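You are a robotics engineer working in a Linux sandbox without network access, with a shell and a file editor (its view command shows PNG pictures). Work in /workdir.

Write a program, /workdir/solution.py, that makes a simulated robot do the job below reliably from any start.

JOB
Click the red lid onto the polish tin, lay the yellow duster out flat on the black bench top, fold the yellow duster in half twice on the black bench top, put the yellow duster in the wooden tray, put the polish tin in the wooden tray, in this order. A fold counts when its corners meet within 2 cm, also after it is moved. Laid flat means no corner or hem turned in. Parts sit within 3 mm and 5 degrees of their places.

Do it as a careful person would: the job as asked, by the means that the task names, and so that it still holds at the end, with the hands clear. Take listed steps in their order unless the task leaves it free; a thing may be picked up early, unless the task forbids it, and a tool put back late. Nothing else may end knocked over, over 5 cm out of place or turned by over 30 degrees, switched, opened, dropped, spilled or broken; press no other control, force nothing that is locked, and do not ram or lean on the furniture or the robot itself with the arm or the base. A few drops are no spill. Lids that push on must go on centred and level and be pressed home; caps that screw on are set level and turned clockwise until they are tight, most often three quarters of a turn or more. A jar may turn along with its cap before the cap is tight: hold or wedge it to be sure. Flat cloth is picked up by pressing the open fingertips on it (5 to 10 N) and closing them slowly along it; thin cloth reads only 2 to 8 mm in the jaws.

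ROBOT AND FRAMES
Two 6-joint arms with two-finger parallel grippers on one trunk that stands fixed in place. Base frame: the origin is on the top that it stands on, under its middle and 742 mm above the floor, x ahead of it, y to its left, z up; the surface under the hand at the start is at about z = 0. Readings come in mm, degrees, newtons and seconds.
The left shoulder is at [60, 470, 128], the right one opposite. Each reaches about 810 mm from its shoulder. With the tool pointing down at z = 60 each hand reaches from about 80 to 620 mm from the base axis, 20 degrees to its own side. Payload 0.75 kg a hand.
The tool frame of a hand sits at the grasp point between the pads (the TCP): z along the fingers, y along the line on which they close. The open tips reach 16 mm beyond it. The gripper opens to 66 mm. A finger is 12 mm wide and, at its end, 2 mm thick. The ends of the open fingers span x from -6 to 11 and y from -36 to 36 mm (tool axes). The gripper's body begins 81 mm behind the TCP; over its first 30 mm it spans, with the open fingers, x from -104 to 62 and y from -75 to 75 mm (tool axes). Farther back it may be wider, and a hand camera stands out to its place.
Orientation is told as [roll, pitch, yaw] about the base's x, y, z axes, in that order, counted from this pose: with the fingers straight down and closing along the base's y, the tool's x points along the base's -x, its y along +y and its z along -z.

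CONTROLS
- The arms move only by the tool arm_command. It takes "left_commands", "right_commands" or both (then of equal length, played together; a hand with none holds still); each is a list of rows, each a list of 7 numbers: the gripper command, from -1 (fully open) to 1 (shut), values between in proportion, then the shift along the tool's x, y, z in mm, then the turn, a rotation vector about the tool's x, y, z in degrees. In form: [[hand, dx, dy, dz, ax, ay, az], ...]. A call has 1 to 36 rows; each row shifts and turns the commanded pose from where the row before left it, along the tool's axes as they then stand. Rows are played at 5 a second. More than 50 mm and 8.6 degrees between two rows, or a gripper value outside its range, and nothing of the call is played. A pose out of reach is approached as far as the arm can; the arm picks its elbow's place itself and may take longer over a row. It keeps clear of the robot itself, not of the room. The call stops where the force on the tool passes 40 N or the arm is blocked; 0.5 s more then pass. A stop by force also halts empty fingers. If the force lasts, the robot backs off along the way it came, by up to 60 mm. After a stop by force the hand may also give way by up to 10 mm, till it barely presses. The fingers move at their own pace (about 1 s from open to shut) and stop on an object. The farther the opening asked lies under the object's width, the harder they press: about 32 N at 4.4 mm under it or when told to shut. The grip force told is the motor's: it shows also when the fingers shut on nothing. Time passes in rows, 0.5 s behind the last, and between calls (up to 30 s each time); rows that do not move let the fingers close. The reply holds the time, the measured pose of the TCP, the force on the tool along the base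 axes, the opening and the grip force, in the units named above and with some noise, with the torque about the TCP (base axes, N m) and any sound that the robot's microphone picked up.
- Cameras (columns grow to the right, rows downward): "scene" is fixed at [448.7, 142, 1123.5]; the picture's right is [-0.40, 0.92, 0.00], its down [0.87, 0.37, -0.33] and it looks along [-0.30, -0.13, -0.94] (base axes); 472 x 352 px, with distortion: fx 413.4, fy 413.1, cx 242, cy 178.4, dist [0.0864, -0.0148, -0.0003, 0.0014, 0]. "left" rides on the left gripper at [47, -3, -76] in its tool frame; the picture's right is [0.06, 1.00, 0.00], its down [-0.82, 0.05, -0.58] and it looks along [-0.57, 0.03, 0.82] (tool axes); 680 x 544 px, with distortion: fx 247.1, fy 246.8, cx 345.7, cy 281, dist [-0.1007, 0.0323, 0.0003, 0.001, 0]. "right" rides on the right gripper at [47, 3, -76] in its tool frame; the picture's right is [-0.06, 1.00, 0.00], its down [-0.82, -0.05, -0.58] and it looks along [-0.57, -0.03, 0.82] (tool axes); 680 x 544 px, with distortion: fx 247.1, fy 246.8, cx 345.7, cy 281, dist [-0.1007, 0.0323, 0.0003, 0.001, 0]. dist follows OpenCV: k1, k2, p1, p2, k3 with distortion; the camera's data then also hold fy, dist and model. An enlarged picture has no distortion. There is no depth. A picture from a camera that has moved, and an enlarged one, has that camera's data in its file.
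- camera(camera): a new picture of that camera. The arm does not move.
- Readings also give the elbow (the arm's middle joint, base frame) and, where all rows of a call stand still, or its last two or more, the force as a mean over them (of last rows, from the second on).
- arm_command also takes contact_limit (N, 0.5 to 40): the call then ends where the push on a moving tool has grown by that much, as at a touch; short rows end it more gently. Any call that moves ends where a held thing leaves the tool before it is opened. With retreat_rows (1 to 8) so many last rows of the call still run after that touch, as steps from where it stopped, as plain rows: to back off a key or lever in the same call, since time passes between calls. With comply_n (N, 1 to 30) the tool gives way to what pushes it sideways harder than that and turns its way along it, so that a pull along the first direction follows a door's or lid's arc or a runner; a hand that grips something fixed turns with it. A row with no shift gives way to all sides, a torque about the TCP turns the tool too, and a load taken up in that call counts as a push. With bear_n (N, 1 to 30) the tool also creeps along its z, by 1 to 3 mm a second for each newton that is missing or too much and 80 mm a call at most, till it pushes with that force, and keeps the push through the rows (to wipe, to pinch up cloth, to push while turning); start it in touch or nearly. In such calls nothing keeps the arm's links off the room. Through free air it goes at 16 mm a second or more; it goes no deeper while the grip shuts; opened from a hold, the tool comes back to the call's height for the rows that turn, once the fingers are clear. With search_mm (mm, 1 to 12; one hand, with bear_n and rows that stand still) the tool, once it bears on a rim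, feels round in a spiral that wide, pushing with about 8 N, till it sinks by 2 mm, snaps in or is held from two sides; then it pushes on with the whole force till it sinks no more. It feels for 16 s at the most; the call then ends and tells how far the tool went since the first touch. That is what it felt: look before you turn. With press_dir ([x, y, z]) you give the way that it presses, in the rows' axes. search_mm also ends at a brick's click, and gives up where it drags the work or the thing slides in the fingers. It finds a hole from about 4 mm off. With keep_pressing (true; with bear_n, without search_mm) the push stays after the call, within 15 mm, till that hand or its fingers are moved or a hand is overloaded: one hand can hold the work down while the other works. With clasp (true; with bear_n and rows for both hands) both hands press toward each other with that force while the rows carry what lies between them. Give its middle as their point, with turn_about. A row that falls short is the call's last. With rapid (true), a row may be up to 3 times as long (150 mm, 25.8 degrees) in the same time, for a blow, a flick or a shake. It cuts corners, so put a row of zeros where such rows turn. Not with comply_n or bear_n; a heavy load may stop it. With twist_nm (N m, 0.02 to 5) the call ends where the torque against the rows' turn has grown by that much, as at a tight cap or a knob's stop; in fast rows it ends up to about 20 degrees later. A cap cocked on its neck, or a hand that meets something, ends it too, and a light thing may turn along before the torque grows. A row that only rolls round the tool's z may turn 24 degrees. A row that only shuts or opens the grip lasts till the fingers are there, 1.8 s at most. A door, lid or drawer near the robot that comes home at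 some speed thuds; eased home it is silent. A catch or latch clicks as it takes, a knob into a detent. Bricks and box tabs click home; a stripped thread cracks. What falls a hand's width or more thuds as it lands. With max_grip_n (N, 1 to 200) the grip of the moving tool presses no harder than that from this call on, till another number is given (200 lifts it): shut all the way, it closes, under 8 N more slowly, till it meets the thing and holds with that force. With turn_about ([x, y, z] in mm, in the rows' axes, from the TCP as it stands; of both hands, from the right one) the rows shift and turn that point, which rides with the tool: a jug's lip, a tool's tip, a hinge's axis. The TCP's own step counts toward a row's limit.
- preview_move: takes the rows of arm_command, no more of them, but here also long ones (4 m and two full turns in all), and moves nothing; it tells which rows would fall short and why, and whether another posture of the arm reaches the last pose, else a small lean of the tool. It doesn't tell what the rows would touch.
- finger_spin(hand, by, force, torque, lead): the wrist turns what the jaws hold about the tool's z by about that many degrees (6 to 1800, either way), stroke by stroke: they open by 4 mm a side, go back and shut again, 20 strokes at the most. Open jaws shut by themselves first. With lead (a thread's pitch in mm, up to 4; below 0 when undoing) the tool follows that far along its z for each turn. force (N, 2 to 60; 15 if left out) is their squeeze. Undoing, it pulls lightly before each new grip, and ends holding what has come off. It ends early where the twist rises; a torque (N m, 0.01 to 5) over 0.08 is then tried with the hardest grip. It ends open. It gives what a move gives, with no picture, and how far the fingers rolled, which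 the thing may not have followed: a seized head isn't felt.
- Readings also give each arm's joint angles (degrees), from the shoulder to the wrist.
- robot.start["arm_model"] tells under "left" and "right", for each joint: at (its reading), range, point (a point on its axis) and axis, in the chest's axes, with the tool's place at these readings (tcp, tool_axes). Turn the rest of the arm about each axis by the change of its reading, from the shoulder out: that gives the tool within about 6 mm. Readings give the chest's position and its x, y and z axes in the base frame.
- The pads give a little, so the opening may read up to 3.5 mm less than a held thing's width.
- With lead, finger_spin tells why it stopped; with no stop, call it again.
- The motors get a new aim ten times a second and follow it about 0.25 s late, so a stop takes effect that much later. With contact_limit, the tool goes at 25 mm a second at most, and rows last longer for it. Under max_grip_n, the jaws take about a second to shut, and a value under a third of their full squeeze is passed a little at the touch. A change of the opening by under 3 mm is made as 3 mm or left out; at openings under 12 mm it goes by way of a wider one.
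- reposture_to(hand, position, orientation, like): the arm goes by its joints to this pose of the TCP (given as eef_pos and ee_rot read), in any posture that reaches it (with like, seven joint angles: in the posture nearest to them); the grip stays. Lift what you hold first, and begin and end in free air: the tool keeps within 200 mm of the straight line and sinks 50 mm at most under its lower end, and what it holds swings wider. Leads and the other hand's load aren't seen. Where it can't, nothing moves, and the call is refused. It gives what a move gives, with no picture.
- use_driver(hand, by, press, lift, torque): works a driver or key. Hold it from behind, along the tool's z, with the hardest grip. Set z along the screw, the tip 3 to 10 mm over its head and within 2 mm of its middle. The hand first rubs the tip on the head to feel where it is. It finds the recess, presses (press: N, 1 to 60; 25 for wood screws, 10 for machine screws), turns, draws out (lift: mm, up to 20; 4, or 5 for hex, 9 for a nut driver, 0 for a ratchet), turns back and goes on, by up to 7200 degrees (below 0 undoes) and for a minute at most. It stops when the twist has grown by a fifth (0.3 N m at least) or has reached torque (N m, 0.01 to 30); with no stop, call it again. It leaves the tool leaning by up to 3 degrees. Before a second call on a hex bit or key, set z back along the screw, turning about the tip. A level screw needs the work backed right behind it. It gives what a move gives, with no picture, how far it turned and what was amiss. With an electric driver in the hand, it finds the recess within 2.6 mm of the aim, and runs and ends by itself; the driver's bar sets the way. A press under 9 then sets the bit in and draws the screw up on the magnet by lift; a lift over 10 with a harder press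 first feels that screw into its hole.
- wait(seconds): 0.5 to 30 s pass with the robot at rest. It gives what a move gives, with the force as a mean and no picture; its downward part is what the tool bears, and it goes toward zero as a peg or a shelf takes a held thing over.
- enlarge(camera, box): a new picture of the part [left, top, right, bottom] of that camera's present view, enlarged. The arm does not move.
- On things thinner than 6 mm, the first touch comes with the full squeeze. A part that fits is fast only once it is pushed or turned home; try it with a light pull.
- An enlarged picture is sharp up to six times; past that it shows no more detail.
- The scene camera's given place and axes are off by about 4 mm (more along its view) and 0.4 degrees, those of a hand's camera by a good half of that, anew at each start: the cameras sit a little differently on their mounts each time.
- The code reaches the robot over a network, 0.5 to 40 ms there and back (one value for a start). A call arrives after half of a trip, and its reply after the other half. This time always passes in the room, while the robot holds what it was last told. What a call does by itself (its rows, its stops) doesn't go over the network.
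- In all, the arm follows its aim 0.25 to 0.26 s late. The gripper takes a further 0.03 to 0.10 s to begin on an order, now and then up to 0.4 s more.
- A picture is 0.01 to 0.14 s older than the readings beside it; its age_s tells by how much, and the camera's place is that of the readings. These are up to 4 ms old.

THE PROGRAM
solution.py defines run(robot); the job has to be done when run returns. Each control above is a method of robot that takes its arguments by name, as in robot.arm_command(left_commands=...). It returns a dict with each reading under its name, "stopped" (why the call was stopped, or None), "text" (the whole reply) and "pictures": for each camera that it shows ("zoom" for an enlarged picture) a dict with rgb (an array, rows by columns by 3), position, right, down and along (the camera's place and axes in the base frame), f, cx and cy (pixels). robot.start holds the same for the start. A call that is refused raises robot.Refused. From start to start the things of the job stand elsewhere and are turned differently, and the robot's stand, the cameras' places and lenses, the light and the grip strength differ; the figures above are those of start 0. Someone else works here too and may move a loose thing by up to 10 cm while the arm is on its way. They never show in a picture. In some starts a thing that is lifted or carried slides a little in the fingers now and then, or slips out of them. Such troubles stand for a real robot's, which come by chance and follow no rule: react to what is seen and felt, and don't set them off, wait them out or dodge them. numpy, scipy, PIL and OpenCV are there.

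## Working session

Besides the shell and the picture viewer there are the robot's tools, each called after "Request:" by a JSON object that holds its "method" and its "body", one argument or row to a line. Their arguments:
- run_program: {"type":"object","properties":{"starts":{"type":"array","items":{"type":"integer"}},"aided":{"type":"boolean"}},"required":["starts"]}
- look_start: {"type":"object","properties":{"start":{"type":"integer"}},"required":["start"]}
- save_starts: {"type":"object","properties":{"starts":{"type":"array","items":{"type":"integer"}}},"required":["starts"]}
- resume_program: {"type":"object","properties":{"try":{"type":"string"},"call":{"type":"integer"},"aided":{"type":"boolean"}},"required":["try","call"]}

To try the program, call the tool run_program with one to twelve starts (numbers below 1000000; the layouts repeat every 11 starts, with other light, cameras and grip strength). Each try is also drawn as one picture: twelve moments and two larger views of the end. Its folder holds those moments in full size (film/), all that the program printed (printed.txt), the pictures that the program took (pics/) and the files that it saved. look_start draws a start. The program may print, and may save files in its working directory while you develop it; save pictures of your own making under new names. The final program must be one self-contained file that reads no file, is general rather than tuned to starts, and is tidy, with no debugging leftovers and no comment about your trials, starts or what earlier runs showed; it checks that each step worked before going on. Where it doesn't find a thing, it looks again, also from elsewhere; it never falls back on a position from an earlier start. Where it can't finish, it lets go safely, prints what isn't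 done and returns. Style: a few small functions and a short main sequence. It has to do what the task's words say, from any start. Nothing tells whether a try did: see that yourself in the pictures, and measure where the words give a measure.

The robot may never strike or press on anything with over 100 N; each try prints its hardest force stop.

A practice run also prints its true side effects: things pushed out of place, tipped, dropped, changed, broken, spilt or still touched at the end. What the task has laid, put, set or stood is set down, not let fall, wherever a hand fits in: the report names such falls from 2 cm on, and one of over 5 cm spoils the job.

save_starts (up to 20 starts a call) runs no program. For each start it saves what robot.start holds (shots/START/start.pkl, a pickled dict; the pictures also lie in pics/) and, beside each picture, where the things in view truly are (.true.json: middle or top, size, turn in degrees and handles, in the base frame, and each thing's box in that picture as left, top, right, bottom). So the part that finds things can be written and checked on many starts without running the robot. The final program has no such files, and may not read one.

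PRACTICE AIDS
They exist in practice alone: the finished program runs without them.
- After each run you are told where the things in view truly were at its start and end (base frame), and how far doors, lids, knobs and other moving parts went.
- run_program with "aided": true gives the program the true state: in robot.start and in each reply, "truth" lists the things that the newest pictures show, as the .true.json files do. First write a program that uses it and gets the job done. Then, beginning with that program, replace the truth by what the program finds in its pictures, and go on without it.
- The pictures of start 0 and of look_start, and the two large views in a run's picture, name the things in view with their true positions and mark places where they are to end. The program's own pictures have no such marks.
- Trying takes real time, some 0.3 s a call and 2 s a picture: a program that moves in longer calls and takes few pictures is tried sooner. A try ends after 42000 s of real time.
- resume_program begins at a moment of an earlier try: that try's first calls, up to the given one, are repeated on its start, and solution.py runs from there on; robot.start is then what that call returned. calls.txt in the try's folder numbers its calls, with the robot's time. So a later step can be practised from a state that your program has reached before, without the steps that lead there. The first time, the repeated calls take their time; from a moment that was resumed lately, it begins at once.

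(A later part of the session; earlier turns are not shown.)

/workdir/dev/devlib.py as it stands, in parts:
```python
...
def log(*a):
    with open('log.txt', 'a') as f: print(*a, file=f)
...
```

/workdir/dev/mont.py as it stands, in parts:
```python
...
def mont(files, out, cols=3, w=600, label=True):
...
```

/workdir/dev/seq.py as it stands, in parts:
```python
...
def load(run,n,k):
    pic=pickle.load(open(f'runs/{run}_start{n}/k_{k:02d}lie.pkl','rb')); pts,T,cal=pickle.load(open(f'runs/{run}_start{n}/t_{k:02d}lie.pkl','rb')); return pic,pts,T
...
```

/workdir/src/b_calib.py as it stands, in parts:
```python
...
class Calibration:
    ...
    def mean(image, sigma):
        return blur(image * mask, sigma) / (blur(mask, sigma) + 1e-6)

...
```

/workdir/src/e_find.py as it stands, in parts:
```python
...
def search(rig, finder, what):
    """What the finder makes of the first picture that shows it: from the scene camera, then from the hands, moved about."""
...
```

```bash
cd /workdir; for n in 100 101 102 103 104 105 106 107 108 109 110 117; do echo "== $n"; grep -B2 -A40 "^> fold_once" runs/043_start$n/log.txt | awk '/^> fold_once/{p=1} /^> (sheet|draw_out|bring_over|move_tin)/{p=0} p' | grep -E "pinch|duster (hang|LIE|shut|towed)|^> tow|straddle" | sed -E 's/ open [0-9.]+//; s/cover=[0-9.]+ sides=\[[^]]*\]//; s/t=[0-9]+ //; s/closing -?[0-9]+ //g; s/Tray\(.*//' | cut -c1-190; done > /tmp/folds.txt; grep -v "shut" /tmp/folds.txt | head -150
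```

```text
== 100
   pinch (44, 10, 0) True left at [230.5 -22.4] lean 0 w=2.7 right at [ 221.8 -319.6] lean 0 w=2.1
   duster hang w=[2.8, 2.1] [[393, -228, 21], [84, -262, 34], [86, -261, 26], [385, -225, 21]] top 179.0 pairs 9 all 311 xy 311
   duster LIE 9  frame=[320.7 157. ] [[403, -164, 2], [90, -170, 1], [88, -165, 1], [397, -154, 1]] top 17.0 pairs 12 all 315 xy 315
   pinch (46, 21, 28) True left at [242.6 -35.6] lean 30 w=2.9 right at [ 245.6 -148.9] lean 30 w=3.9
   duster hang w=[2.7, 3.9] [[515, -167, 38], [502, -153, 25], [504, -155, 26], [518, -139, 18]] top 178.0 pairs 23 all 35 xy 28
   duster LIE 10  frame=[166.6 183.3] [[322, -157, 1], [314, -128, 1], [317, -127, 3], [336, -128, 1]] top 30.0 pairs 30 all 32 xy 32
   duster LIE 11  frame=[166.9 183.7] [[322, -157, 1], [314, -128, 1], [317, -127, 3], [336, -128, 1]] top 30.0 pairs 30 all 32 xy 32
== 101
   pinch (44, 10, 0) True left at [218.9   3.5] lean 0 w=2.4 right at [ 214.8 -288.8] lean 0 w=2.0
   duster hang w=[2.4, 2.2] [[384, -229, 20], [89, -253, 58], [77, -247, 32], [385, -225, 23]] top 186.0 pairs 29 all 309 xy 309
   duster LIE 16  frame=[319.  156.7] [[401, -162, 3], [99, -171, 1], [89, -167, 1], [403, -149, 1]] top 17.0 pairs 13 all 315 xy 315
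   pinch (46, 21, 28) True left at [244.9 -37.6] lean 30 w=2.4 right at [ 246.4 -148.9] lean 30 w=3.1
   duster hang w=[2.2, 3.1] [[521, -165, 27], [515, -166, 30], [520, -172, 22], [526, -156, 27]] top 178.0 pairs 11 all 18 xy 17
   duster LIE 17  frame=[163.7 165.6] [[338, -163, 4], [333, -156, 5], [335, -153, 6], [338, -148, 5]] top 20.0 pairs 9 all 15 xy 15
   duster LIE 18  frame=[164.7 161.7] [[309, -160, 5], [307, -151, 6], [310, -150, 7], [315, -148, 5]] top 21.0 pairs 9 all 13 xy 13
> tow . [-0.3  0.9  0. ] 
   pinch (53, 9, 0) True left at [239.4  33.3] lean 6 w=3.1
   duster towed [[246, 145, 18], [243, 140, 18], [245, 147, 16], [250, 157, 11]] top 37.0 pairs 12 all 20 xy 18
   duster LIE 19  frame=[168.2 158.8] [[246, 144, 16], [244, 139, 16], [246, 146, 14], [251, 156, 10]] top 32.0 pairs 12 all 19 xy 18
   duster LIE 20  frame=[168.4 158.8] [[246, 144, 16], [244, 139, 16], [246, 146, 14], [251, 156, 10]] top 32.0 pairs 12 all 19 xy 18
== 102
   pinch (44, 10, 0) True left at [231.4 -26.2] lean 0 w=2.3 right at [ 224.  -324.2] lean 0 w=2.3
   duster hang w=[2.3, 2.2] [[82, -263, 35], [83, -275, 44], [391, -236, 23], [381, -240, 34]] top 184.0 pairs 15 all 311 xy 310
   duster LIE 20  frame=[323.  159.3] [[92, -170, 5], [94, -168, 6], [407, -158, 1], [405, -142, 1]] top 17.0 pairs 16 all 315 xy 315
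   pinch (46, 21, 28) True left at [246.5 -33.7] lean 30 w=2.8 right at [ 251.1 -148.1] lean 30 w=4.7
   duster hang w=[2.6, 4.7] [[501, -182, 25], [499, -184, 32], [522, -191, 36], [534, -168, 26]] top 185.0 pairs 28 all 39 xy 38
   duster LIE 21  frame=[167.4 164. ] [[335, -156, 2], [327, -162, 2], [328, -168, 3], [337, -147, 10]] top 20.0 pairs 12 all 24 xy 23
   duster LIE 22  frame=[166.2 164.2] [[340, -115, 2], [331, -119, 2], [331, -125, 2], [344, -107, 10]] top 20.0 pairs 12 all 24 xy 22
> tow . [-0.5  0.9  0. ] 
   straddle [217.1  58.5   0. ] 1.2008899120775425
   pinch (66.0, 6, 0) True left at [229.2  37.8] lean 0 w=3.6
   duster towed [[201, 171, 11], [194, 164, 11], [193, 168, 15], [201, 186, 19]] top 44.0 pairs 17 all 24 xy 23
   duster LIE 23  frame=[167.9 164.3] [[200, 171, 10], [194, 164, 11], [192, 168, 15], [201, 186, 19]] top 43.0 pairs 18 all 24 xy 23
   duster LIE 24  frame=[167.8 164.4] [[200, 171, 10], [194, 164, 11], [192, 168, 15], [201, 186, 19]] top 43.0 pairs 18 all 24 xy 23
== 103
   pinch (44, 10, 0) True left at [221.8  -0.3] lean 0 w=2.2 right at [ 186.9 -293. ] lean 0 w=2.5
   duster hang w=[2.2, 2.5] [[387, -236, 23], [386, -225, 26], [75, -256, 33], [83, -255, 54]] top 183.0 pairs 22 all 313 xy 313
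   duster LIE 13  frame=[321.4 156.4] [[396, -165, 1], [397, -155, 1], [82, -167, 1], [99, -159, 3]] top 16.0 pairs 19 all 315 xy 315
   pinch (46, 21, 28) True left at [240.6 -36.1] lean 30 w=3.6 right at [ 241.6 -147.6] lean 30 w=3.4
   duster hang w=[3.4, 3.4] [[528, -163, 27], [521, -157, 22], [523, -190, 27], [516, -183, 51]] top 181.0 pairs 26 all 39 xy 33
   duster LIE 14  frame=[158.2 180.8] [[332, -161, 7], [334, -151, 1], [329, -174, 6], [300, -178, 11]] top 22.0 pairs 30 all 45 xy 43
   duster LIE 15  frame=[158.6 181.2] [[332, -161, 7], [334, -151, 1], [329, -174, 6], [300, -178, 11]] top 22.0 pairs 30 all 45 xy 43
   pinch (44, 10, 0) True left at [230.8 -13.7] lean 0 w=2.2 right at [ 223.3 -309.8] lean 0 w=1.7
   duster hang w=[2.2, 1.7] [[385, -235, 22], [77, -267, 44], [77, -239, 30], [379, -221, 28]] top 180.0 pairs 31 all 310 xy 310
   duster LIE 25  frame=[159.6 318.8] [[391, -170, 6], [82, -167, 3], [81, -170, 1], [379, -146, 1]] top 16.0 pairs 27 all 310 xy 310
   pinch (46, 21, 28) True left at [240.3 -34.8] lean 30 w=3.6 right at [ 240.3 -150.3] lean 30 w=2.2
   duster hang w=[3.4, 2.2] [[503, -183, 34], [499, -174, 41], [505, -61, -48], [530, -58, -38]] top 178.0 pairs 27 all 147 xy 128
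   duster LIE 26  frame=[201.1 208.4] [[319, -182, 6], [320, -171, 1], [391, -45, 15], [378, -59, 15]] top 32.0 pairs 19 all 155 xy 155
   duster LIE 27  frame=[201.6 208.9] [[319, -182, 6], [320, -171, 1], [391, -45, 15], [378, -59, 15]] top 32.0 pairs 19 all 155 xy 155
== 104
   pinch (44, 10, 0) True left at [229.4 -21.1] lean 0 w=1.7 right at [ 225.5 -319.1] lean 0 w=2.9
   duster hang w=[1.7, 2.6] [[80, -254, 35], [386, -231, 26], [387, -234, 24], [82, -259, 45]] top 185.0 pairs 11 all 308 xy 308
   duster LIE 30  frame=[324.1 155.6] [[84, -174, 1], [398, -165, 1], [396, -173, 5], [90, -182, 5]] top 18.0 pairs 11 all 314 xy 314
   pinch (46, 21, 28) True left at [242.1 -38.9] lean 30 w=3.2 right at [ 245.5 -150.5] lean 30 w=2.3
   duster hang w=[3.2, 2.3] [[506, -112, -6], [552, -115, 9], [529, -154, 36], [537, -167, 40]] top 178.0 pairs 48 all 78 xy 63
   duster LIE 31  frame=[172.6 186. ] [[347, -111, 6], [345, -117, 5], [321, -162, 10], [311, -183, 1]] top 27.0 pairs 25 all 81 xy 80
== 105
   pinch (44, 10, 0) True left at [227.1 -45. ] lean 0 w=2.3 right at [ 217.3 -342.6] lean 0 w=2.3
   duster hang w=[2.3, 2.3] [[390, -225, 25], [78, -251, 28], [74, -250, 38], [377, -232, 35]] top 182.0 pairs 18 all 317 xy 317
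   duster LIE 11  frame=[321.2 158.1] [[403, -149, 1], [89, -173, 1], [90, -180, 2], [393, -153, 1]] top 16.0 pairs 11 all 315 xy 315
   pinch (46, 21, 28) True left at [237.4 -34.1] lean 30 w=3.3 right at [ 247.2 -147.3] lean 30 w=4.0
   duster hang w=[3.3, 4.0] [[526, -179, 25], [518, -187, 25], [520, -194, 27], [526, -182, 31]] top 183.0 pairs 8 all 16 xy 16
   duster LIE 12  frame=[158.8 165.8] [[337, -159, 3], [338, -161, 1], [333, -171, 1], [339, -161, 3]] top 16.0 pairs 11 all 13 xy 13
   duster LIE 13  frame=[166.7 158.4] [[292, -137, 4], [292, -140, 1], [284, -147, 1], [294, -140, 3]] top 18.0 pairs 11 all 13 xy 13
> tow . [-0.4  0.9  0. ] 
   straddle [195.8  56.3   0. ] 4.000590781440465
   pinch (66.0, 6, 0) True left at [205.8  34.5] lean 0 w=3.0
   duster towed [[199, 172, 8], [196, 163, 7], [189, 154, 7], [202, 174, 8]] top 47.0 pairs 11 all 24 xy 24
   duster LIE 14  frame=[159.1 172.7] [[199, 170, 8], [196, 161, 7], [189, 152, 7], [201, 171, 9]] top 25.0 pairs 11 all 23 xy 22
   duster LIE 15  frame=[160.2 173.8] [[199, 170, 8], [196, 161, 7], [189, 152, 7], [201, 171, 9]] top 25.0 pairs 11 all 23 xy 22
   pinch (44, 10, 0) True left at [227.    4.9] lean 0 w=2.0 right at [ 235.6 -293.8] lean 0 w=2.0
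   duster hang w=[1.7, 1.7] [[71, -262, 48], [85, -264, 36], [390, -229, 22], [382, -243, 24]] top 189.0 pairs 19 all 322 xy 321
   duster LIE 32  frame=[321.2 158.3] [[86, -178, 1], [92, -175, 1], [406, -155, 2], [397, -163, 8]] top 16.0 pairs 13 all 321 xy 321
   pinch (46, 21, 28) True left at [236.9 -33.8] lean 30 w=3.3 right at [ 242.7 -148.5] lean 30 w=2.3
   duster hang w=[3.3, 2.3] [[523, -174, 26], [519, -97, -25], [529, -105, -26], [523, -171, 29]] top 179.0 pairs 13 all 92 xy 77
   duster LIE 33  frame=[192. 189.] [[331, -171, 4], [373, -82, 1], [375, -98, 3], [338, -154, 9]] top 28.0 pairs 19 all 98 xy 98
   duster LIE 34  frame=[192.4 189.9] [[331, -171, 4], [373, -82, 1], [375, -98, 3], [338, -154, 9]] top 28.0 pairs 19 all 98 xy 98
== 106
   pinch (44, 10, 0) True left at [226.9 314.1] lean 0 w=2.1 right at [225.1  19. ] lean 0 w=2.1
   duster hang w=[1.9, 1.8] [[70, 257, 41], [380, 251, 24], [386, 243, 23], [78, 255, 34]] top 186.0 pairs 11 all 317 xy 316
   duster LIE 15  frame=[158.6 319.7] [[78, 173, 1], [389, 166, 9], [397, 152, 2], [81, 167, 1]] top 17.0 pairs 18 all 320 xy 320
   pinch (46, 21, 28) True left at [239.2 147.3] lean 30 w=2.4 right at [236.9  31.9] lean 30 w=3.8
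   duster hang w=[2.4, 3.8] [[501, 177, 22], [535, 170, 24], [502, 108, 1], [444, 80, 1]] top 178.0 pairs 64 all 130 xy 128
   duster LIE 16  frame=[195.1 211.1] [[332, 170, 1], [337, 160, 3], [391, 64, 3], [308, 80, 1]] top 32.0 pairs 85 all 121 xy 121
   duster LIE 17  frame=[195.8 211.8] [[332, 170, 1], [337, 160, 3], [391, 64, 3], [308, 80, 1]] top 32.0 pairs 85 all 121 xy 121
   pinch (44, 10, 0) True left at [226.8 302. ] lean 0 w=2.1 right at [221.9   4.4] lean 0 w=2.1
   duster hang w=[1.8, 1.6] [[386, 243, 23], [379, 244, 22], [71, 281, 45], [80, 269, 40]] top 191.0 pairs 16 all 318 xy 317
   duster LIE 30  frame=[158.2 318.6] [[397, 154, 1], [390, 160, 1], [81, 162, 6], [82, 151, 1]] top 17.0 pairs 12 all 316 xy 316
   pinch (46, 21, 28) True left at [243.7 138.8] lean 30 w=4.3 right at [241.   23.7] lean 30 w=3.0
   duster hang w=[4.3, 3.0] [[529, 173, 21], [528, 174, 29], [488, 178, 24], [501, 170, 28]] top 177.0 pairs 16 all 41 xy 41
   duster LIE 31  frame=[161.8 159.4] [[335, 172, 1], [331, 169, 3], [315, 172, 1], [318, 158, 2]] top 25.0 pairs 14 all 22 xy 22
   duster LIE 32  frame=[161.9 159.5] [[404, 95, 1], [401, 92, 4], [385, 92, 1], [390, 79, 2]] top 25.0 pairs 14 all 21 xy 21
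> tow . [-0.5 -0.8  0. ] 
   pinch (53, 9, 0) True right at [291.3 -80.1] lean 6 w=2.4
   duster towed [[274, -163, 7], [271, -166, 10], [254, -149, 9], [260, -168, 9]] top 38.0 pairs 20 all 24 xy 24
   duster LIE 33  frame=[158.6 173.6] [[274, -163, 7], [271, -166, 10], [255, -149, 9], [260, -167, 8]] top 37.0 pairs 19 all 24 xy 24
== 107
   pinch (44, 10, 0) True left at [217.7  46.4] lean 0 w=2.0 right at [ 218.1 -247.8] lean 0 w=2.0
   duster hang w=[2.0, 2.0] [[82, -260, 35], [389, -242, 22], [390, -253, 22], [80, -268, 47]] top 185.0 pairs 15 all 311 xy 310
   duster LIE 13  frame=[320.5 159.7] [[87, -172, 2], [399, -163, 2], [398, -168, 13], [86, -173, 9]] top 13.0 pairs 12 all 313 xy 313
   pinch (46, 21, 28) True left at [239.8 -32.8] lean 30 w=3.1 right at [ 241.7 -149.3] lean 30 w=3.7
   duster hang w=[3.1, 3.7] [[510, -176, 22], [529, -174, 24], [544, -181, 28], [502, -179, 27]] top 179.0 pairs 17 all 42 xy 42
   duster LIE 14  frame=[160.  158.7] [[334, -171, 3], [341, -167, 5], [341, -173, 17], [332, -174, 1]] top 19.0 pairs 13 all 18 xy 11
   duster LIE 15  frame=[160.9 157.5] [[357, -125, 3], [364, -124, 5], [363, -130, 17], [354, -128, 1]] top 19.0 pairs 13 all 18 xy 11
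> tow . [-0.5  0.9  0. ] 
   pinch (53, 9, 0) True left at [260.6  49.3] lean 6 w=7.1
   duster towed [[233, 132, 9], [240, 143, 15], [242, 143, 24], [231, 127, 7]] top 40.0 pairs 9 all 26 xy 19
   duster LIE 16  frame=[174.4 157.1] [[233, 132, 10], [240, 143, 15], [242, 142, 24], [231, 127, 7]] top 24.0 pairs 9 all 25 xy 19
   duster LIE 17  frame=[175.4 158.2] [[233, 132, 10], [240, 143, 15], [242, 142, 24], [231, 127, 7]] top 24.0 pairs 9 all 25 xy 19
== 108
   pinch (44, 10, 0) True left at [227.2   3.1] lean 0 w=2.2 right at [ 220.2 -293.8] lean 0 w=2.4
   duster hang w=[1.9, 2.2] [[74, -277, 44], [386, -236, 26], [390, -232, 21], [91, -272, 39]] top 190.0 pairs 18 all 320 xy 319
   duster LIE 15  frame=[321.  155.5] [[82, -172, 2], [393, -163, 1], [398, -157, 1], [82, -151, 3]] top 21.0 pairs 21 all 316 xy 316
   pinch (46, 21, 28) True left at [234.4 -33.9] lean 30 w=3.5 right at [ 236.9 -146.3] lean 30 w=3.5
   duster hang w=[3.5, 3.5] [[493, -185, 26], [515, -164, 29], [515, -170, 23], [489, -165, 22]] top 180.0 pairs 21 all 31 xy 30
   duster LIE 16  frame=[160.7 162.6] [[324, -171, 1], [331, -156, 4], [332, -159, 2], [336, -153, 1]] top 27.0 pairs 17 all 22 xy 22
   duster LIE 17  frame=[163.5 160.4] [[408, -95, 1], [417, -81, 5], [417, -85, 3], [420, -78, -3]] top 22.0 pairs 17 all 21 xy 21
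> tow . [-0.6  0.8  0. ] 
   straddle [276.8  77.1   0. ] 0.43128716158734903
   pinch (66.0, 6, 0) True left at [292.1  58.6] lean 0 w=3.5
   duster towed [[247, 149, 12], [252, 180, 11], [256, 176, 8], [255, 178, 7]] top 50.0 pairs 30 all 31 xy 31
   duster LIE 18  frame=[154.8 180.3] [[247, 148, 7], [252, 180, 11], [256, 176, 8], [255, 178, 7]] top 36.0 pairs 31 all 33 xy 32
   duster LIE 19  frame=[155.8 181.6] [[247, 148, 7], [252, 180, 11], [256, 176, 8], [255, 178, 7]] top 36.0 pairs 31 all 33 xy 32
== 109
   pinch (44, 10, 0) True left at [223.7 -21.2] lean 0 w=2.2 right at [ 220.6 -320.4] lean 0 w=2.2
   duster hang w=[2.0, 2.2] [[379, -227, 23], [376, -231, 22], [69, -276, 42], [77, -264, 34]] top 185.0 pairs 16 all 314 xy 314
   duster LIE 10  frame=[320.3 156. ] [[390, -160, 1], [394, -170, 3], [78, -180, 5], [81, -172, 1]] top 15.0 pairs 11 all 316 xy 316
   pinch (46, 21, 28) True left at [237.5 -38.6] lean 30 w=2.8 right at [ 241.1 -151. ] lean 30 w=3.2
   duster hang w=[2.8, 3.2] [[510, -172, 21], [513, -176, 29], [490, -180, 23], [498, -169, 20]] top 176.0 pairs 14 all 24 xy 23
   duster LIE 11  frame=[161.3 161.1] [[333, -163, 1], [335, -167, 7], [325, -170, 1], [331, -154, 2]] top 22.0 pairs 12 all 17 xy 17
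   duster LIE 12  frame=[160.  161.2] [[367, -90, 1], [369, -94, 7], [358, -95, 1], [367, -80, 2]] top 22.0 pairs 13 all 18 xy 17
> tow . [-0.6  0.8  0. ] 
   pinch (53, 9, 0) True left at [255.9  76.7] lean 6 w=3.0
   duster towed [[233, 184, 10], [236, 183, 14], [230, 164, 7], [235, 182, 9]] top 34.0 pairs 19 all 21 xy 20
   duster LIE 13  frame=[160.4 168.4] [[233, 184, 10], [236, 182, 14], [230, 163, 7], [235, 182, 9]] top 28.0 pairs 20 all 21 xy 21
   duster LIE 14  frame=[160.3 168.8] [[233, 184, 10], [236, 182, 14], [230, 163, 7], [235, 182, 9]] top 28.0 pairs 20 all 21 xy 21
== 110
   pinch (44, 10, 0) True left at [228.8 -25. ] lean 0 w=2.9 right at [ 220.9 -320.8] lean 0 w=2.2
   duster hang w=[2.9, 2.0] [[389, -231, 26], [393, -229, 25], [81, -258, 36], [84, -262, 45]] top 188.0 pairs 10 all 314 xy 313
   duster LIE 15  frame=[319.  156.8] [[403, -161, 2], [407, -154, 1], [92, -175, 1], [94, -174, 5]] top 16.0 pairs 8 all 316 xy 316
   pinch (46, 21, 28) True left at [239.3 -36.1] lean 30 w=3.5 right at [ 243.8 -150.2] lean 30 w=4.4
   duster hang w=[3.5, 4.3] [[524, -193, 42], [529, -172, 21], [515, -179, 20], [506, -177, 25]] top 179.0 pairs 29 all 30 xy 24
   duster LIE 16  frame=[178.3 164.8] [[322, -184, 1], [341, -161, 6], [336, -166, 3], [333, -168, 1]] top 19.0 pairs 19 all 30 xy 30
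   duster LIE 17  frame=[178.9 165.3] [[322, -184, 1], [341, -161, 6], [336, -166, 3], [333, -168, 1]] top 19.0 pairs 19 all 30 xy 30
== 117
   pinch (44, 10, 0) True left at [219.4 300.5] lean 0 w=2.0 right at [228.7   2.5] lean 0 w=2.0
   duster hang w=[1.9, 1.9] [[66, 257, 39], [77, 254, 36], [384, 235, 20], [380, 235, 23]] top 188.0 pairs 12 all 319 xy 319
   duster LIE 21  frame=[320.4 159.6] [[74, 169, 5], [79, 158, 5], [392, 158, 1], [390, 165, 1]] top 17.0 pairs 12 all 318 xy 318
   pinch (46, 21, 28) True left at [237.3 149.2] lean 30 w=3.4 right at [235.5  34.3] lean 30 w=1.9
```

```bash
cd /workdir; cat > dev/o21.py <<'E'
import sys,re,glob,json,numpy as np
np.set_printoptions(precision=0,suppress=True,linewidth=200)
run=sys.argv[1]
def C(l): return np.array(json.loads(re.search(r'(\[\[.*?\]\]) open',l)[1]),float)
rows1=[];rows2=[]
for d in sorted(glob.glob(f'runs/{run}_start*'),key=lambda d:int(d.split('start')[1])):
    n=int(d.split('start')[1]); s=np.array([1,1 if n%11==7 else -1,1]); L=open(d+'/log.txt').read().splitlines(); last=None; stage=None
    for l in L:
        if l.startswith('> fold_once'):
            stage=1; c=last*s; rear=np.argsort(c[:,0])[:2]; front=np.argsort(c[:,0])[2:]
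            tf,tn=rear[np.argsort(c[rear,1])]; bf,bn=front[np.argsort(c[front,1])]; flat=c
        elif l.startswith('> fold_again'): stage=2
        elif l.startswith('> steer'): stage=3
        elif l.startswith('> tow'): stage=4
        elif 'pinch t' in l: w=re.findall(r'w=([\d.]+)',l)[::(-1 if n%11==7 else 1)]
        elif 'duster hang' in l and '[[' in l: hang=C(l)*s
        elif 'duster LIE' in l and '[[' in l:
            last=C(l); c=last*s; k=re.search(r'LIE (\d+)',l)[1]
            if stage==1: print(n,k,'F1 w',w,'| near pair: hang',hang[tn]-hang[bn],'end',c[tn]-c[bn],'| far pair: hang',hang[tf]-hang[bf],'end',c[tf]-c[bf],'| open edge y',c[[bn,tn,bf,tf],1]); rows1.append(np.r_[c[tn]-c[bn],c[tf]-c[bf],hang[tn]-hang[bn],hang[tf]-hang[bf]])
            if stage==2: m=c.mean(0); print(n,k,'    F2 w',w,'layers bottom-up',*[c[i]-m for i in (bf,tf,tn,bn)][::1],'hang z',hang[[bf,tf,tn,bn],2])
            if stage==4: m=c.mean(0); print(n,k,'    TOW w',w,'layers',*[c[i]-m for i in (bf,tf,tn,bn)])
            stage=None
r=np.array(rows1); print(r.mean(0),r.std(0))
E
python3 dev/o21.py 043; python3 dev/o21.py 038; python3 dev/o21.py 041
```

```text
100 9 F1 w ['2.7', '2.1'] | near pair: hang [8. 3. 0.] end [ 6. 10.  1.] | far pair: hang [-2.  1.  8.] end [2. 5. 0.] | open edge y [154. 164. 165. 170.]
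100 10     F2 w ['2.9', '3.9'] layers bottom-up [-5. -8.  2.] [-8. -7. -0.] [-0. 22. -0.] [14. -7. -0.] hang z [26. 25. 38. 18.]
101 16 F1 w ['2.4', '2.0'] | near pair: hang [-1.  4. -3.] end [-2. 13.  2.] | far pair: hang [12.  6. 26.] end [10.  4.  0.] | open edge y [149. 162. 167. 171.]
101 17     F2 w ['2.4', '3.1'] layers bottom-up [-1. -2.  1.] [-3.  1.  0.] [ 2.  8. -1.] [ 2. -7.  0.] hang z [22. 30. 27. 27.]
101 19     TOW w ['3.1'] layers [-1.  0.  0.] [-3.  7.  2.] [-1.  2.  2.] [  4. -10.  -4.]
102 20 F1 w ['2.3', '2.3'] | near pair: hang [ 10.  -4. -11.] end [ 2. 16.  0.] | far pair: hang [ 1. 12.  9.] end [ 2. -2.  1.] | open edge y [142. 158. 170. 168.]
102 21     F2 w ['2.8', '4.7'] layers bottom-up [ 3. -2. -2.] [-5.  4. -2.] [-4. 10. -1.] [  5. -11.   6.] hang z [25. 32. 36. 26.]
102 23     TOW w ['3.6'] layers [ 3.  1. -4.] [-3.  8. -3.] [-5.  4.  1.] [  4. -14.   5.]
103 13 F1 w ['2.2', '2.5'] | near pair: hang [ 1. 11. -3.] end [-1. 10.  0.] | far pair: hang [ 8. -1. 21.] end [17. -8.  2.] | open edge y [155. 165. 167. 159.]
103 14     F2 w ['3.6', '3.4'] layers bottom-up [ 5.  8. -0.] [-24.  12.   5.] [ 8. -5.  1.] [ 10. -15.  -5.] hang z [27. 51. 27. 22.]
103 25 F1 w ['2.2', '1.7'] | near pair: hang [ 6. 14. -6.] end [12. 24.  5.] | far pair: hang [ 0. 28. 14.] end [ 1. -3.  2.] | open edge y [146. 170. 170. 167.]
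103 26     F2 w ['3.6', '2.2'] layers bottom-up [ 39. -69.   6.] [-32.  57.  -8.] [-33.  68.  -3.] [ 26. -55.   6.] hang z [-48.  41.  34. -38.]
104 30 F1 w ['1.7', '2.9'] | near pair: hang [ 1.  3. -2.] end [-2.  8.  4.] | far pair: hang [ 2.  5. 10.] end [6. 8. 4.] | open edge y [165. 173. 174. 182.]
104 31     F2 w ['3.2', '2.3'] layers bottom-up [ 16. -32.   0.] [-20.  40.  -4.] [-10.  19.   4.] [ 14. -26.  -0.] hang z [-6. 40. 36.  9.]
105 11 F1 w ['2.3', '2.3'] | near pair: hang [-13.   7.  10.] end [-10.   4.   0.] | far pair: hang [-4. -1. 10.] end [1. 7. 1.] | open edge y [149. 153. 173. 180.]
105 12     F2 w ['3.3', '4.0'] layers bottom-up [ 1. -2. -1.] [-4.  8. -1.] [ 2. -2.  1.] [ 0. -4.  1.] hang z [25. 27. 31. 25.]
105 14     TOW w ['3.0'] layers [-0.  2. -1.] [-7. 12. -1.] [ 5. -8.  1.] [ 3. -6.  0.]
105 32 F1 w ['2.0', '2.0'] | near pair: hang [-8. 14.  2.] end [-9.  8.  6.] | far pair: hang [-14.  -2.  12.] end [-6.  3.  0.] | open edge y [155. 163. 175. 178.]
105 33     F2 w ['3.3', '2.3'] layers bottom-up [ 19. -44.  -3.] [-23.  45.  -0.] [-16.  28.   5.] [ 21. -28.  -1.] hang z [-25.  26.  29. -26.]
106 15 F1 w ['2.1', '2.1'] | near pair: hang [-6.  8.  1.] end [-8. 14.  7.] | far pair: hang [-8.  2.  7.] end [-3.  6.  0.] | open edge y [152. 166. 167. 173.]
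106 16     F2 w ['3.8', '2.4'] layers bottom-up [-34. -38.  -1.] [-10.  52.  -1.] [-5. 42.  1.] [ 49. -54.   1.] hang z [ 1. 22. 24.  1.]
106 30 F1 w ['2.1', '2.1'] | near pair: hang [-7.  1. -1.] end [-7.  6.  0.] | far pair: hang [-9. 12.  5.] end [-1. 11.  5.] | open edge y [154. 160. 151. 162.]
106 31     F2 w ['3.0', '4.3'] layers bottom-up [ -7. -10.   0.] [-10.   4.  -1.] [6. 1. 1.] [10.  4. -1.] hang z [28. 24. 29. 21.]
106 33     TOW w ['2.4'] layers [-5. -6. -0.] [-10.  12.   0.] [ 6. -5.  2.] [ 9. -2. -2.]
107 13 F1 w ['2.0', '2.0'] | near pair: hang [ 1. 11.  0.] end [-1.  5. 11.] | far pair: hang [-2.  8. 12.] end [-1.  1.  7.] | open edge y [163. 168. 172. 173.]
107 14     F2 w ['3.1', '3.7'] layers bottom-up [-3. -0. -4.] [-5.  3. -6.] [ 4.  2. 10.] [ 4. -4. -2.] hang z [22. 27. 28. 24.]
107 16     TOW w ['7.1'] layers [-4.  4. -4.] [-6.  9. -7.] [ 6. -6. 10.] [ 4. -7.  1.]
108 15 F1 w ['2.2', '2.4'] | near pair: hang [-4.  4.  5.] end [-5.  6.  0.] | far pair: hang [-17.   5.   5.] end [ 0. 21. -1.] | open edge y [157. 163. 151. 172.]
108 16     F2 w ['3.5', '3.5'] layers bottom-up [ 5. -7. -1.] [-7. 11. -1.] [ 0. -4.  2.] [ 1. -1.  0.] hang z [22. 26. 29. 23.]
108 18     TOW w ['3.5'] layers [ 2. -8. -1.] [-6. 22. -1.] [ -0. -10.   3.] [ 4. -6. -0.]
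109 10 F1 w ['2.2', '2.2'] | near pair: hang [-3.  4. -1.] end [ 4. 10.  2.] | far pair: hang [-8. 12.  8.] end [-3.  8.  4.] | open edge y [160. 170. 172. 180.]
109 11     F2 w ['2.8', '3.2'] layers bottom-up [  0. -10.  -1.] [-6.  6. -2.] [4. 4. 4.] [ 2. -0. -2.] hang z [20. 23. 29. 21.]
109 13     TOW w ['3.0'] layers [ 2. -4. -1.] [-4. 15. -3.] [ 2. -4.  4.] [-0. -6.  0.]
110 15 F1 w ['2.9', '2.2'] | near pair: hang [-4.  2.  1.] end [-4.  7.  1.] | far pair: hang [3. 4. 9.] end [ 2. -1.  4.] | open edge y [154. 161. 175. 174.]
110 16     F2 w ['3.5', '4.4'] layers bottom-up [ 3. -4.  0.] [ 0. -2. -2.] [-11.  14.  -2.] [ 8. -9.  3.] hang z [20. 25. 42. 21.]
117 21 F1 w ['2.0', '2.0'] | near pair: hang [-4.  0.  3.] end [-2.  7.  0.] | far pair: hang [-11.   3.   3.] end [-5. 11.  0.] | open edge y [158. 165. 158. 169.]
117 22     F2 w ['1.9', '3.4'] layers bottom-up [ 4. -4. -2.] [-6.  8. -1.] [-0. -2.  2.] [ 4. -2.  0.] hang z [21. 21. 24. 22.]
117 24     TOW w ['3.1'] layers [ 4. -8. -2.] [-4. 11.  4.] [-3.  1. -0.] [ 4. -4. -0.]
[-2. 10.  3.  1.  5.  2. -2.  5. -0. -3.  6. 11.] [6. 5. 3. 6. 7. 2. 6. 5. 5. 8. 7. 6.]
0 11 F1 w ['2.8', '2.2'] | near pair: hang [ 6.  5. -1.] end [ 5. 14.  0.] | far pair: hang [-1.  0. 10.] end [4. 8. 2.] | open edge y [145. 159. 168. 176.]
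0 12     F2 w ['3.6', '3.2'] layers bottom-up [-0. -1.  0.] [-5.  6. -1.] [ 5.  4. -1.] [ 1. -9.  1.] hang z [22. 31. 25. 28.]
0 14     TOW w ['2.0'] layers [ 6. 11.  0.] [ 2.  7. -1.] [-19. -26.  -1.] [12.  8.  2.]
3 10 F1 w ['1.8', '2.2'] | near pair: hang [ 2.  2. -1.] end [-1. 12.  0.] | far pair: hang [ 3. -6. 14.] end [2. 4. 7.] | open edge y [149. 161. 162. 166.]
3 11     F2 w ['3.6', '2.2'] layers bottom-up [-0.  0.  0.] [-4.  1. -1.] [-0.  8.  0.] [  4. -10.   1.] hang z [21. 26. 27. 19.]
3 13     TOW w ['2.2'] layers [3. 6. 0.] [-1.  3. -2.] [-17. -19.   0.] [14.  9.  0.]
10 11 F1 w ['1.9', '1.9'] | near pair: hang [11. 23.  2.] end [21. 20.  4.] | far pair: hang [ 4.  7. 11.] end [4. 4. 1.] | open edge y [148. 168. 173. 177.]
10 12     F2 w ['1.5', '2.7'] layers bottom-up [  30. -141.   -5.] [-22.  66.  -5.] [-23.  62.  -2.] [16. 12. 12.] hang z [-59.  23.  24. -27.]
[ 8. 15.  1.  3.  5.  3.  6. 10.  0.  2.  0. 12.] [9. 3. 2. 1. 2. 3. 4. 9. 1. 2. 5. 2.]
6 7 F1 w ['2.7', '2.5'] | near pair: hang [ 3. 11. -2.] end [ 1.  9. -4.] | far pair: hang [-1.  4. 11.] end [1. 0. 1.] | open edge y [153. 162. 164. 164.]
6 8     F2 w ['2.2', '3.4'] layers bottom-up [-1.  3. -2.] [-4.  2. -4.] [ 3. -4.  3.] [ 3. -1.  2.] hang z [22. 23. 25. 24.]
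6 10     TOW w ['10.0'] layers [3. 6. 0.] [-3.  8. -1.] [-2. -7.  1.] [ 1. -8.  0.]
[ 1.  9. -4.  1.  0.  1.  3. 11. -2. -1.  4. 11.] [0. 0. 0. 0. 0. 0. 0. 0. 0. 0. 0. 0.]
```

```bash
cd /workdir; cat > dev/o22.py <<'E'
import sys; sys.path.insert(0,'dev'); from seq import *
run,after,half,cols,w=sys.argv[1],sys.argv[2],float(sys.argv[3]),int(sys.argv[4]),int(sys.argv[5]); ims=[]
for d in sorted(glob.glob(f'runs/{run}_start*'),key=lambda d:int(d.split('start')[1])):
    n=int(d.split('start')[1])
    for k in re.findall(rf'> {after}.*?duster LIE (\d+)',open(d+'/log.txt').read(),re.S):
        pic,pts,T=load(run,n,int(k)); ims.append(top(pic,T,half=half,mid=(pts.max(0)+pts.min(0))[:2]/2,step=2*half/w,label=f'{n}:{k}'))
mont(ims,'v/a.png',cols,w)
E
python3 dev/o22.py 043 fold_once 180 5 390
```

```text
(no output)
```

View /workdir/v/a.png

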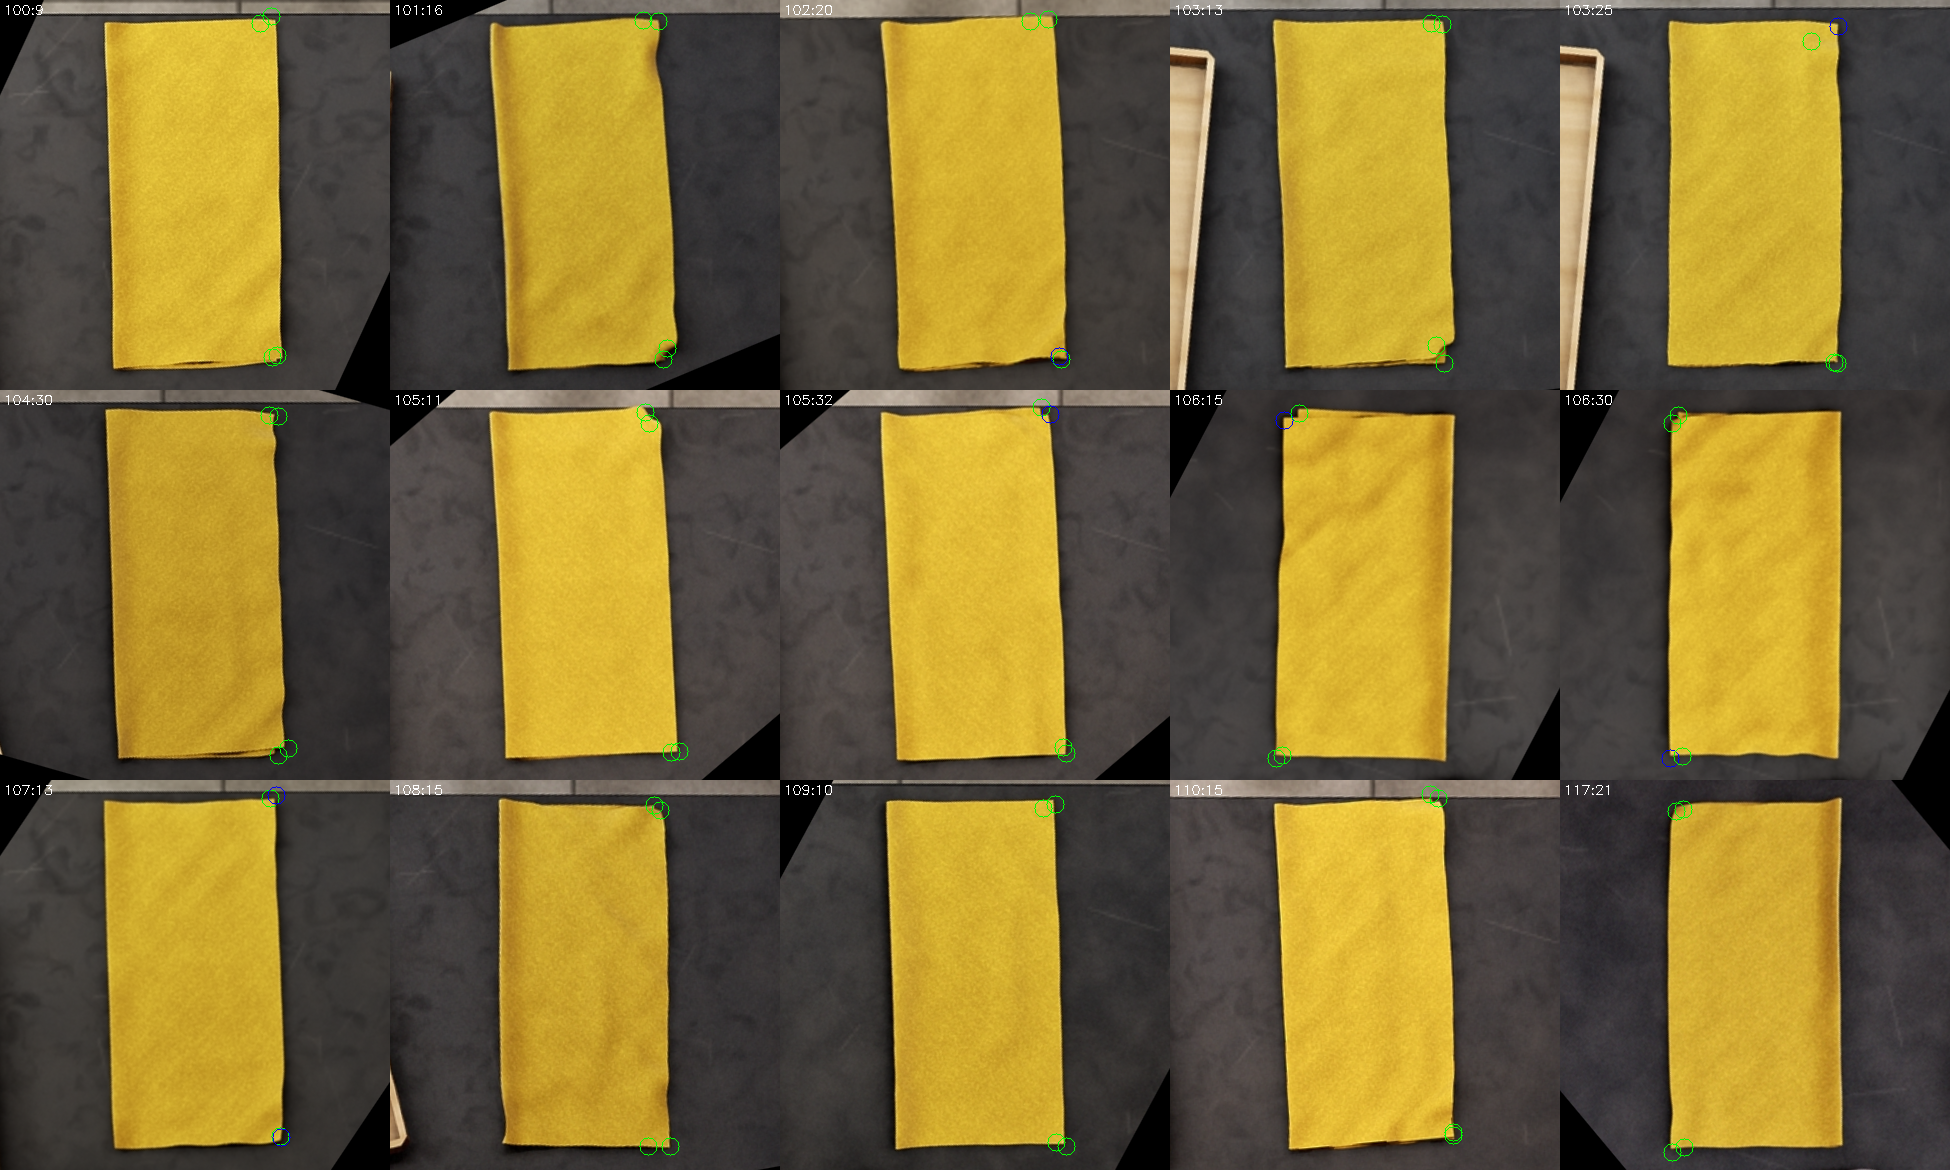

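```bash
cd /workdir; ls; wc -l src/*.py; cat build.sh
```

```text
__pycache__
build.sh
dev
old
pics
runs
shots
solution.py
src
start0
v
  241 src/a_geometry.py
  124 src/b_calib.py
  141 src/c_rig.py
   63 src/d_setup.py
  103 src/e_find.py
  156 src/f_tin.py
  123 src/g_shape.py
  154 src/h_handle.py
  199 src/i_flatten.py
   61 src/j_fold.py
  102 src/k_tray.py
   39 src/l_main.py
 1506 total
#!/bin/bash
cd /workdir; cat src/[a-y]_*.py dev/devlib.py "$@" > solution.py; python3 -m py_compile solution.py
```

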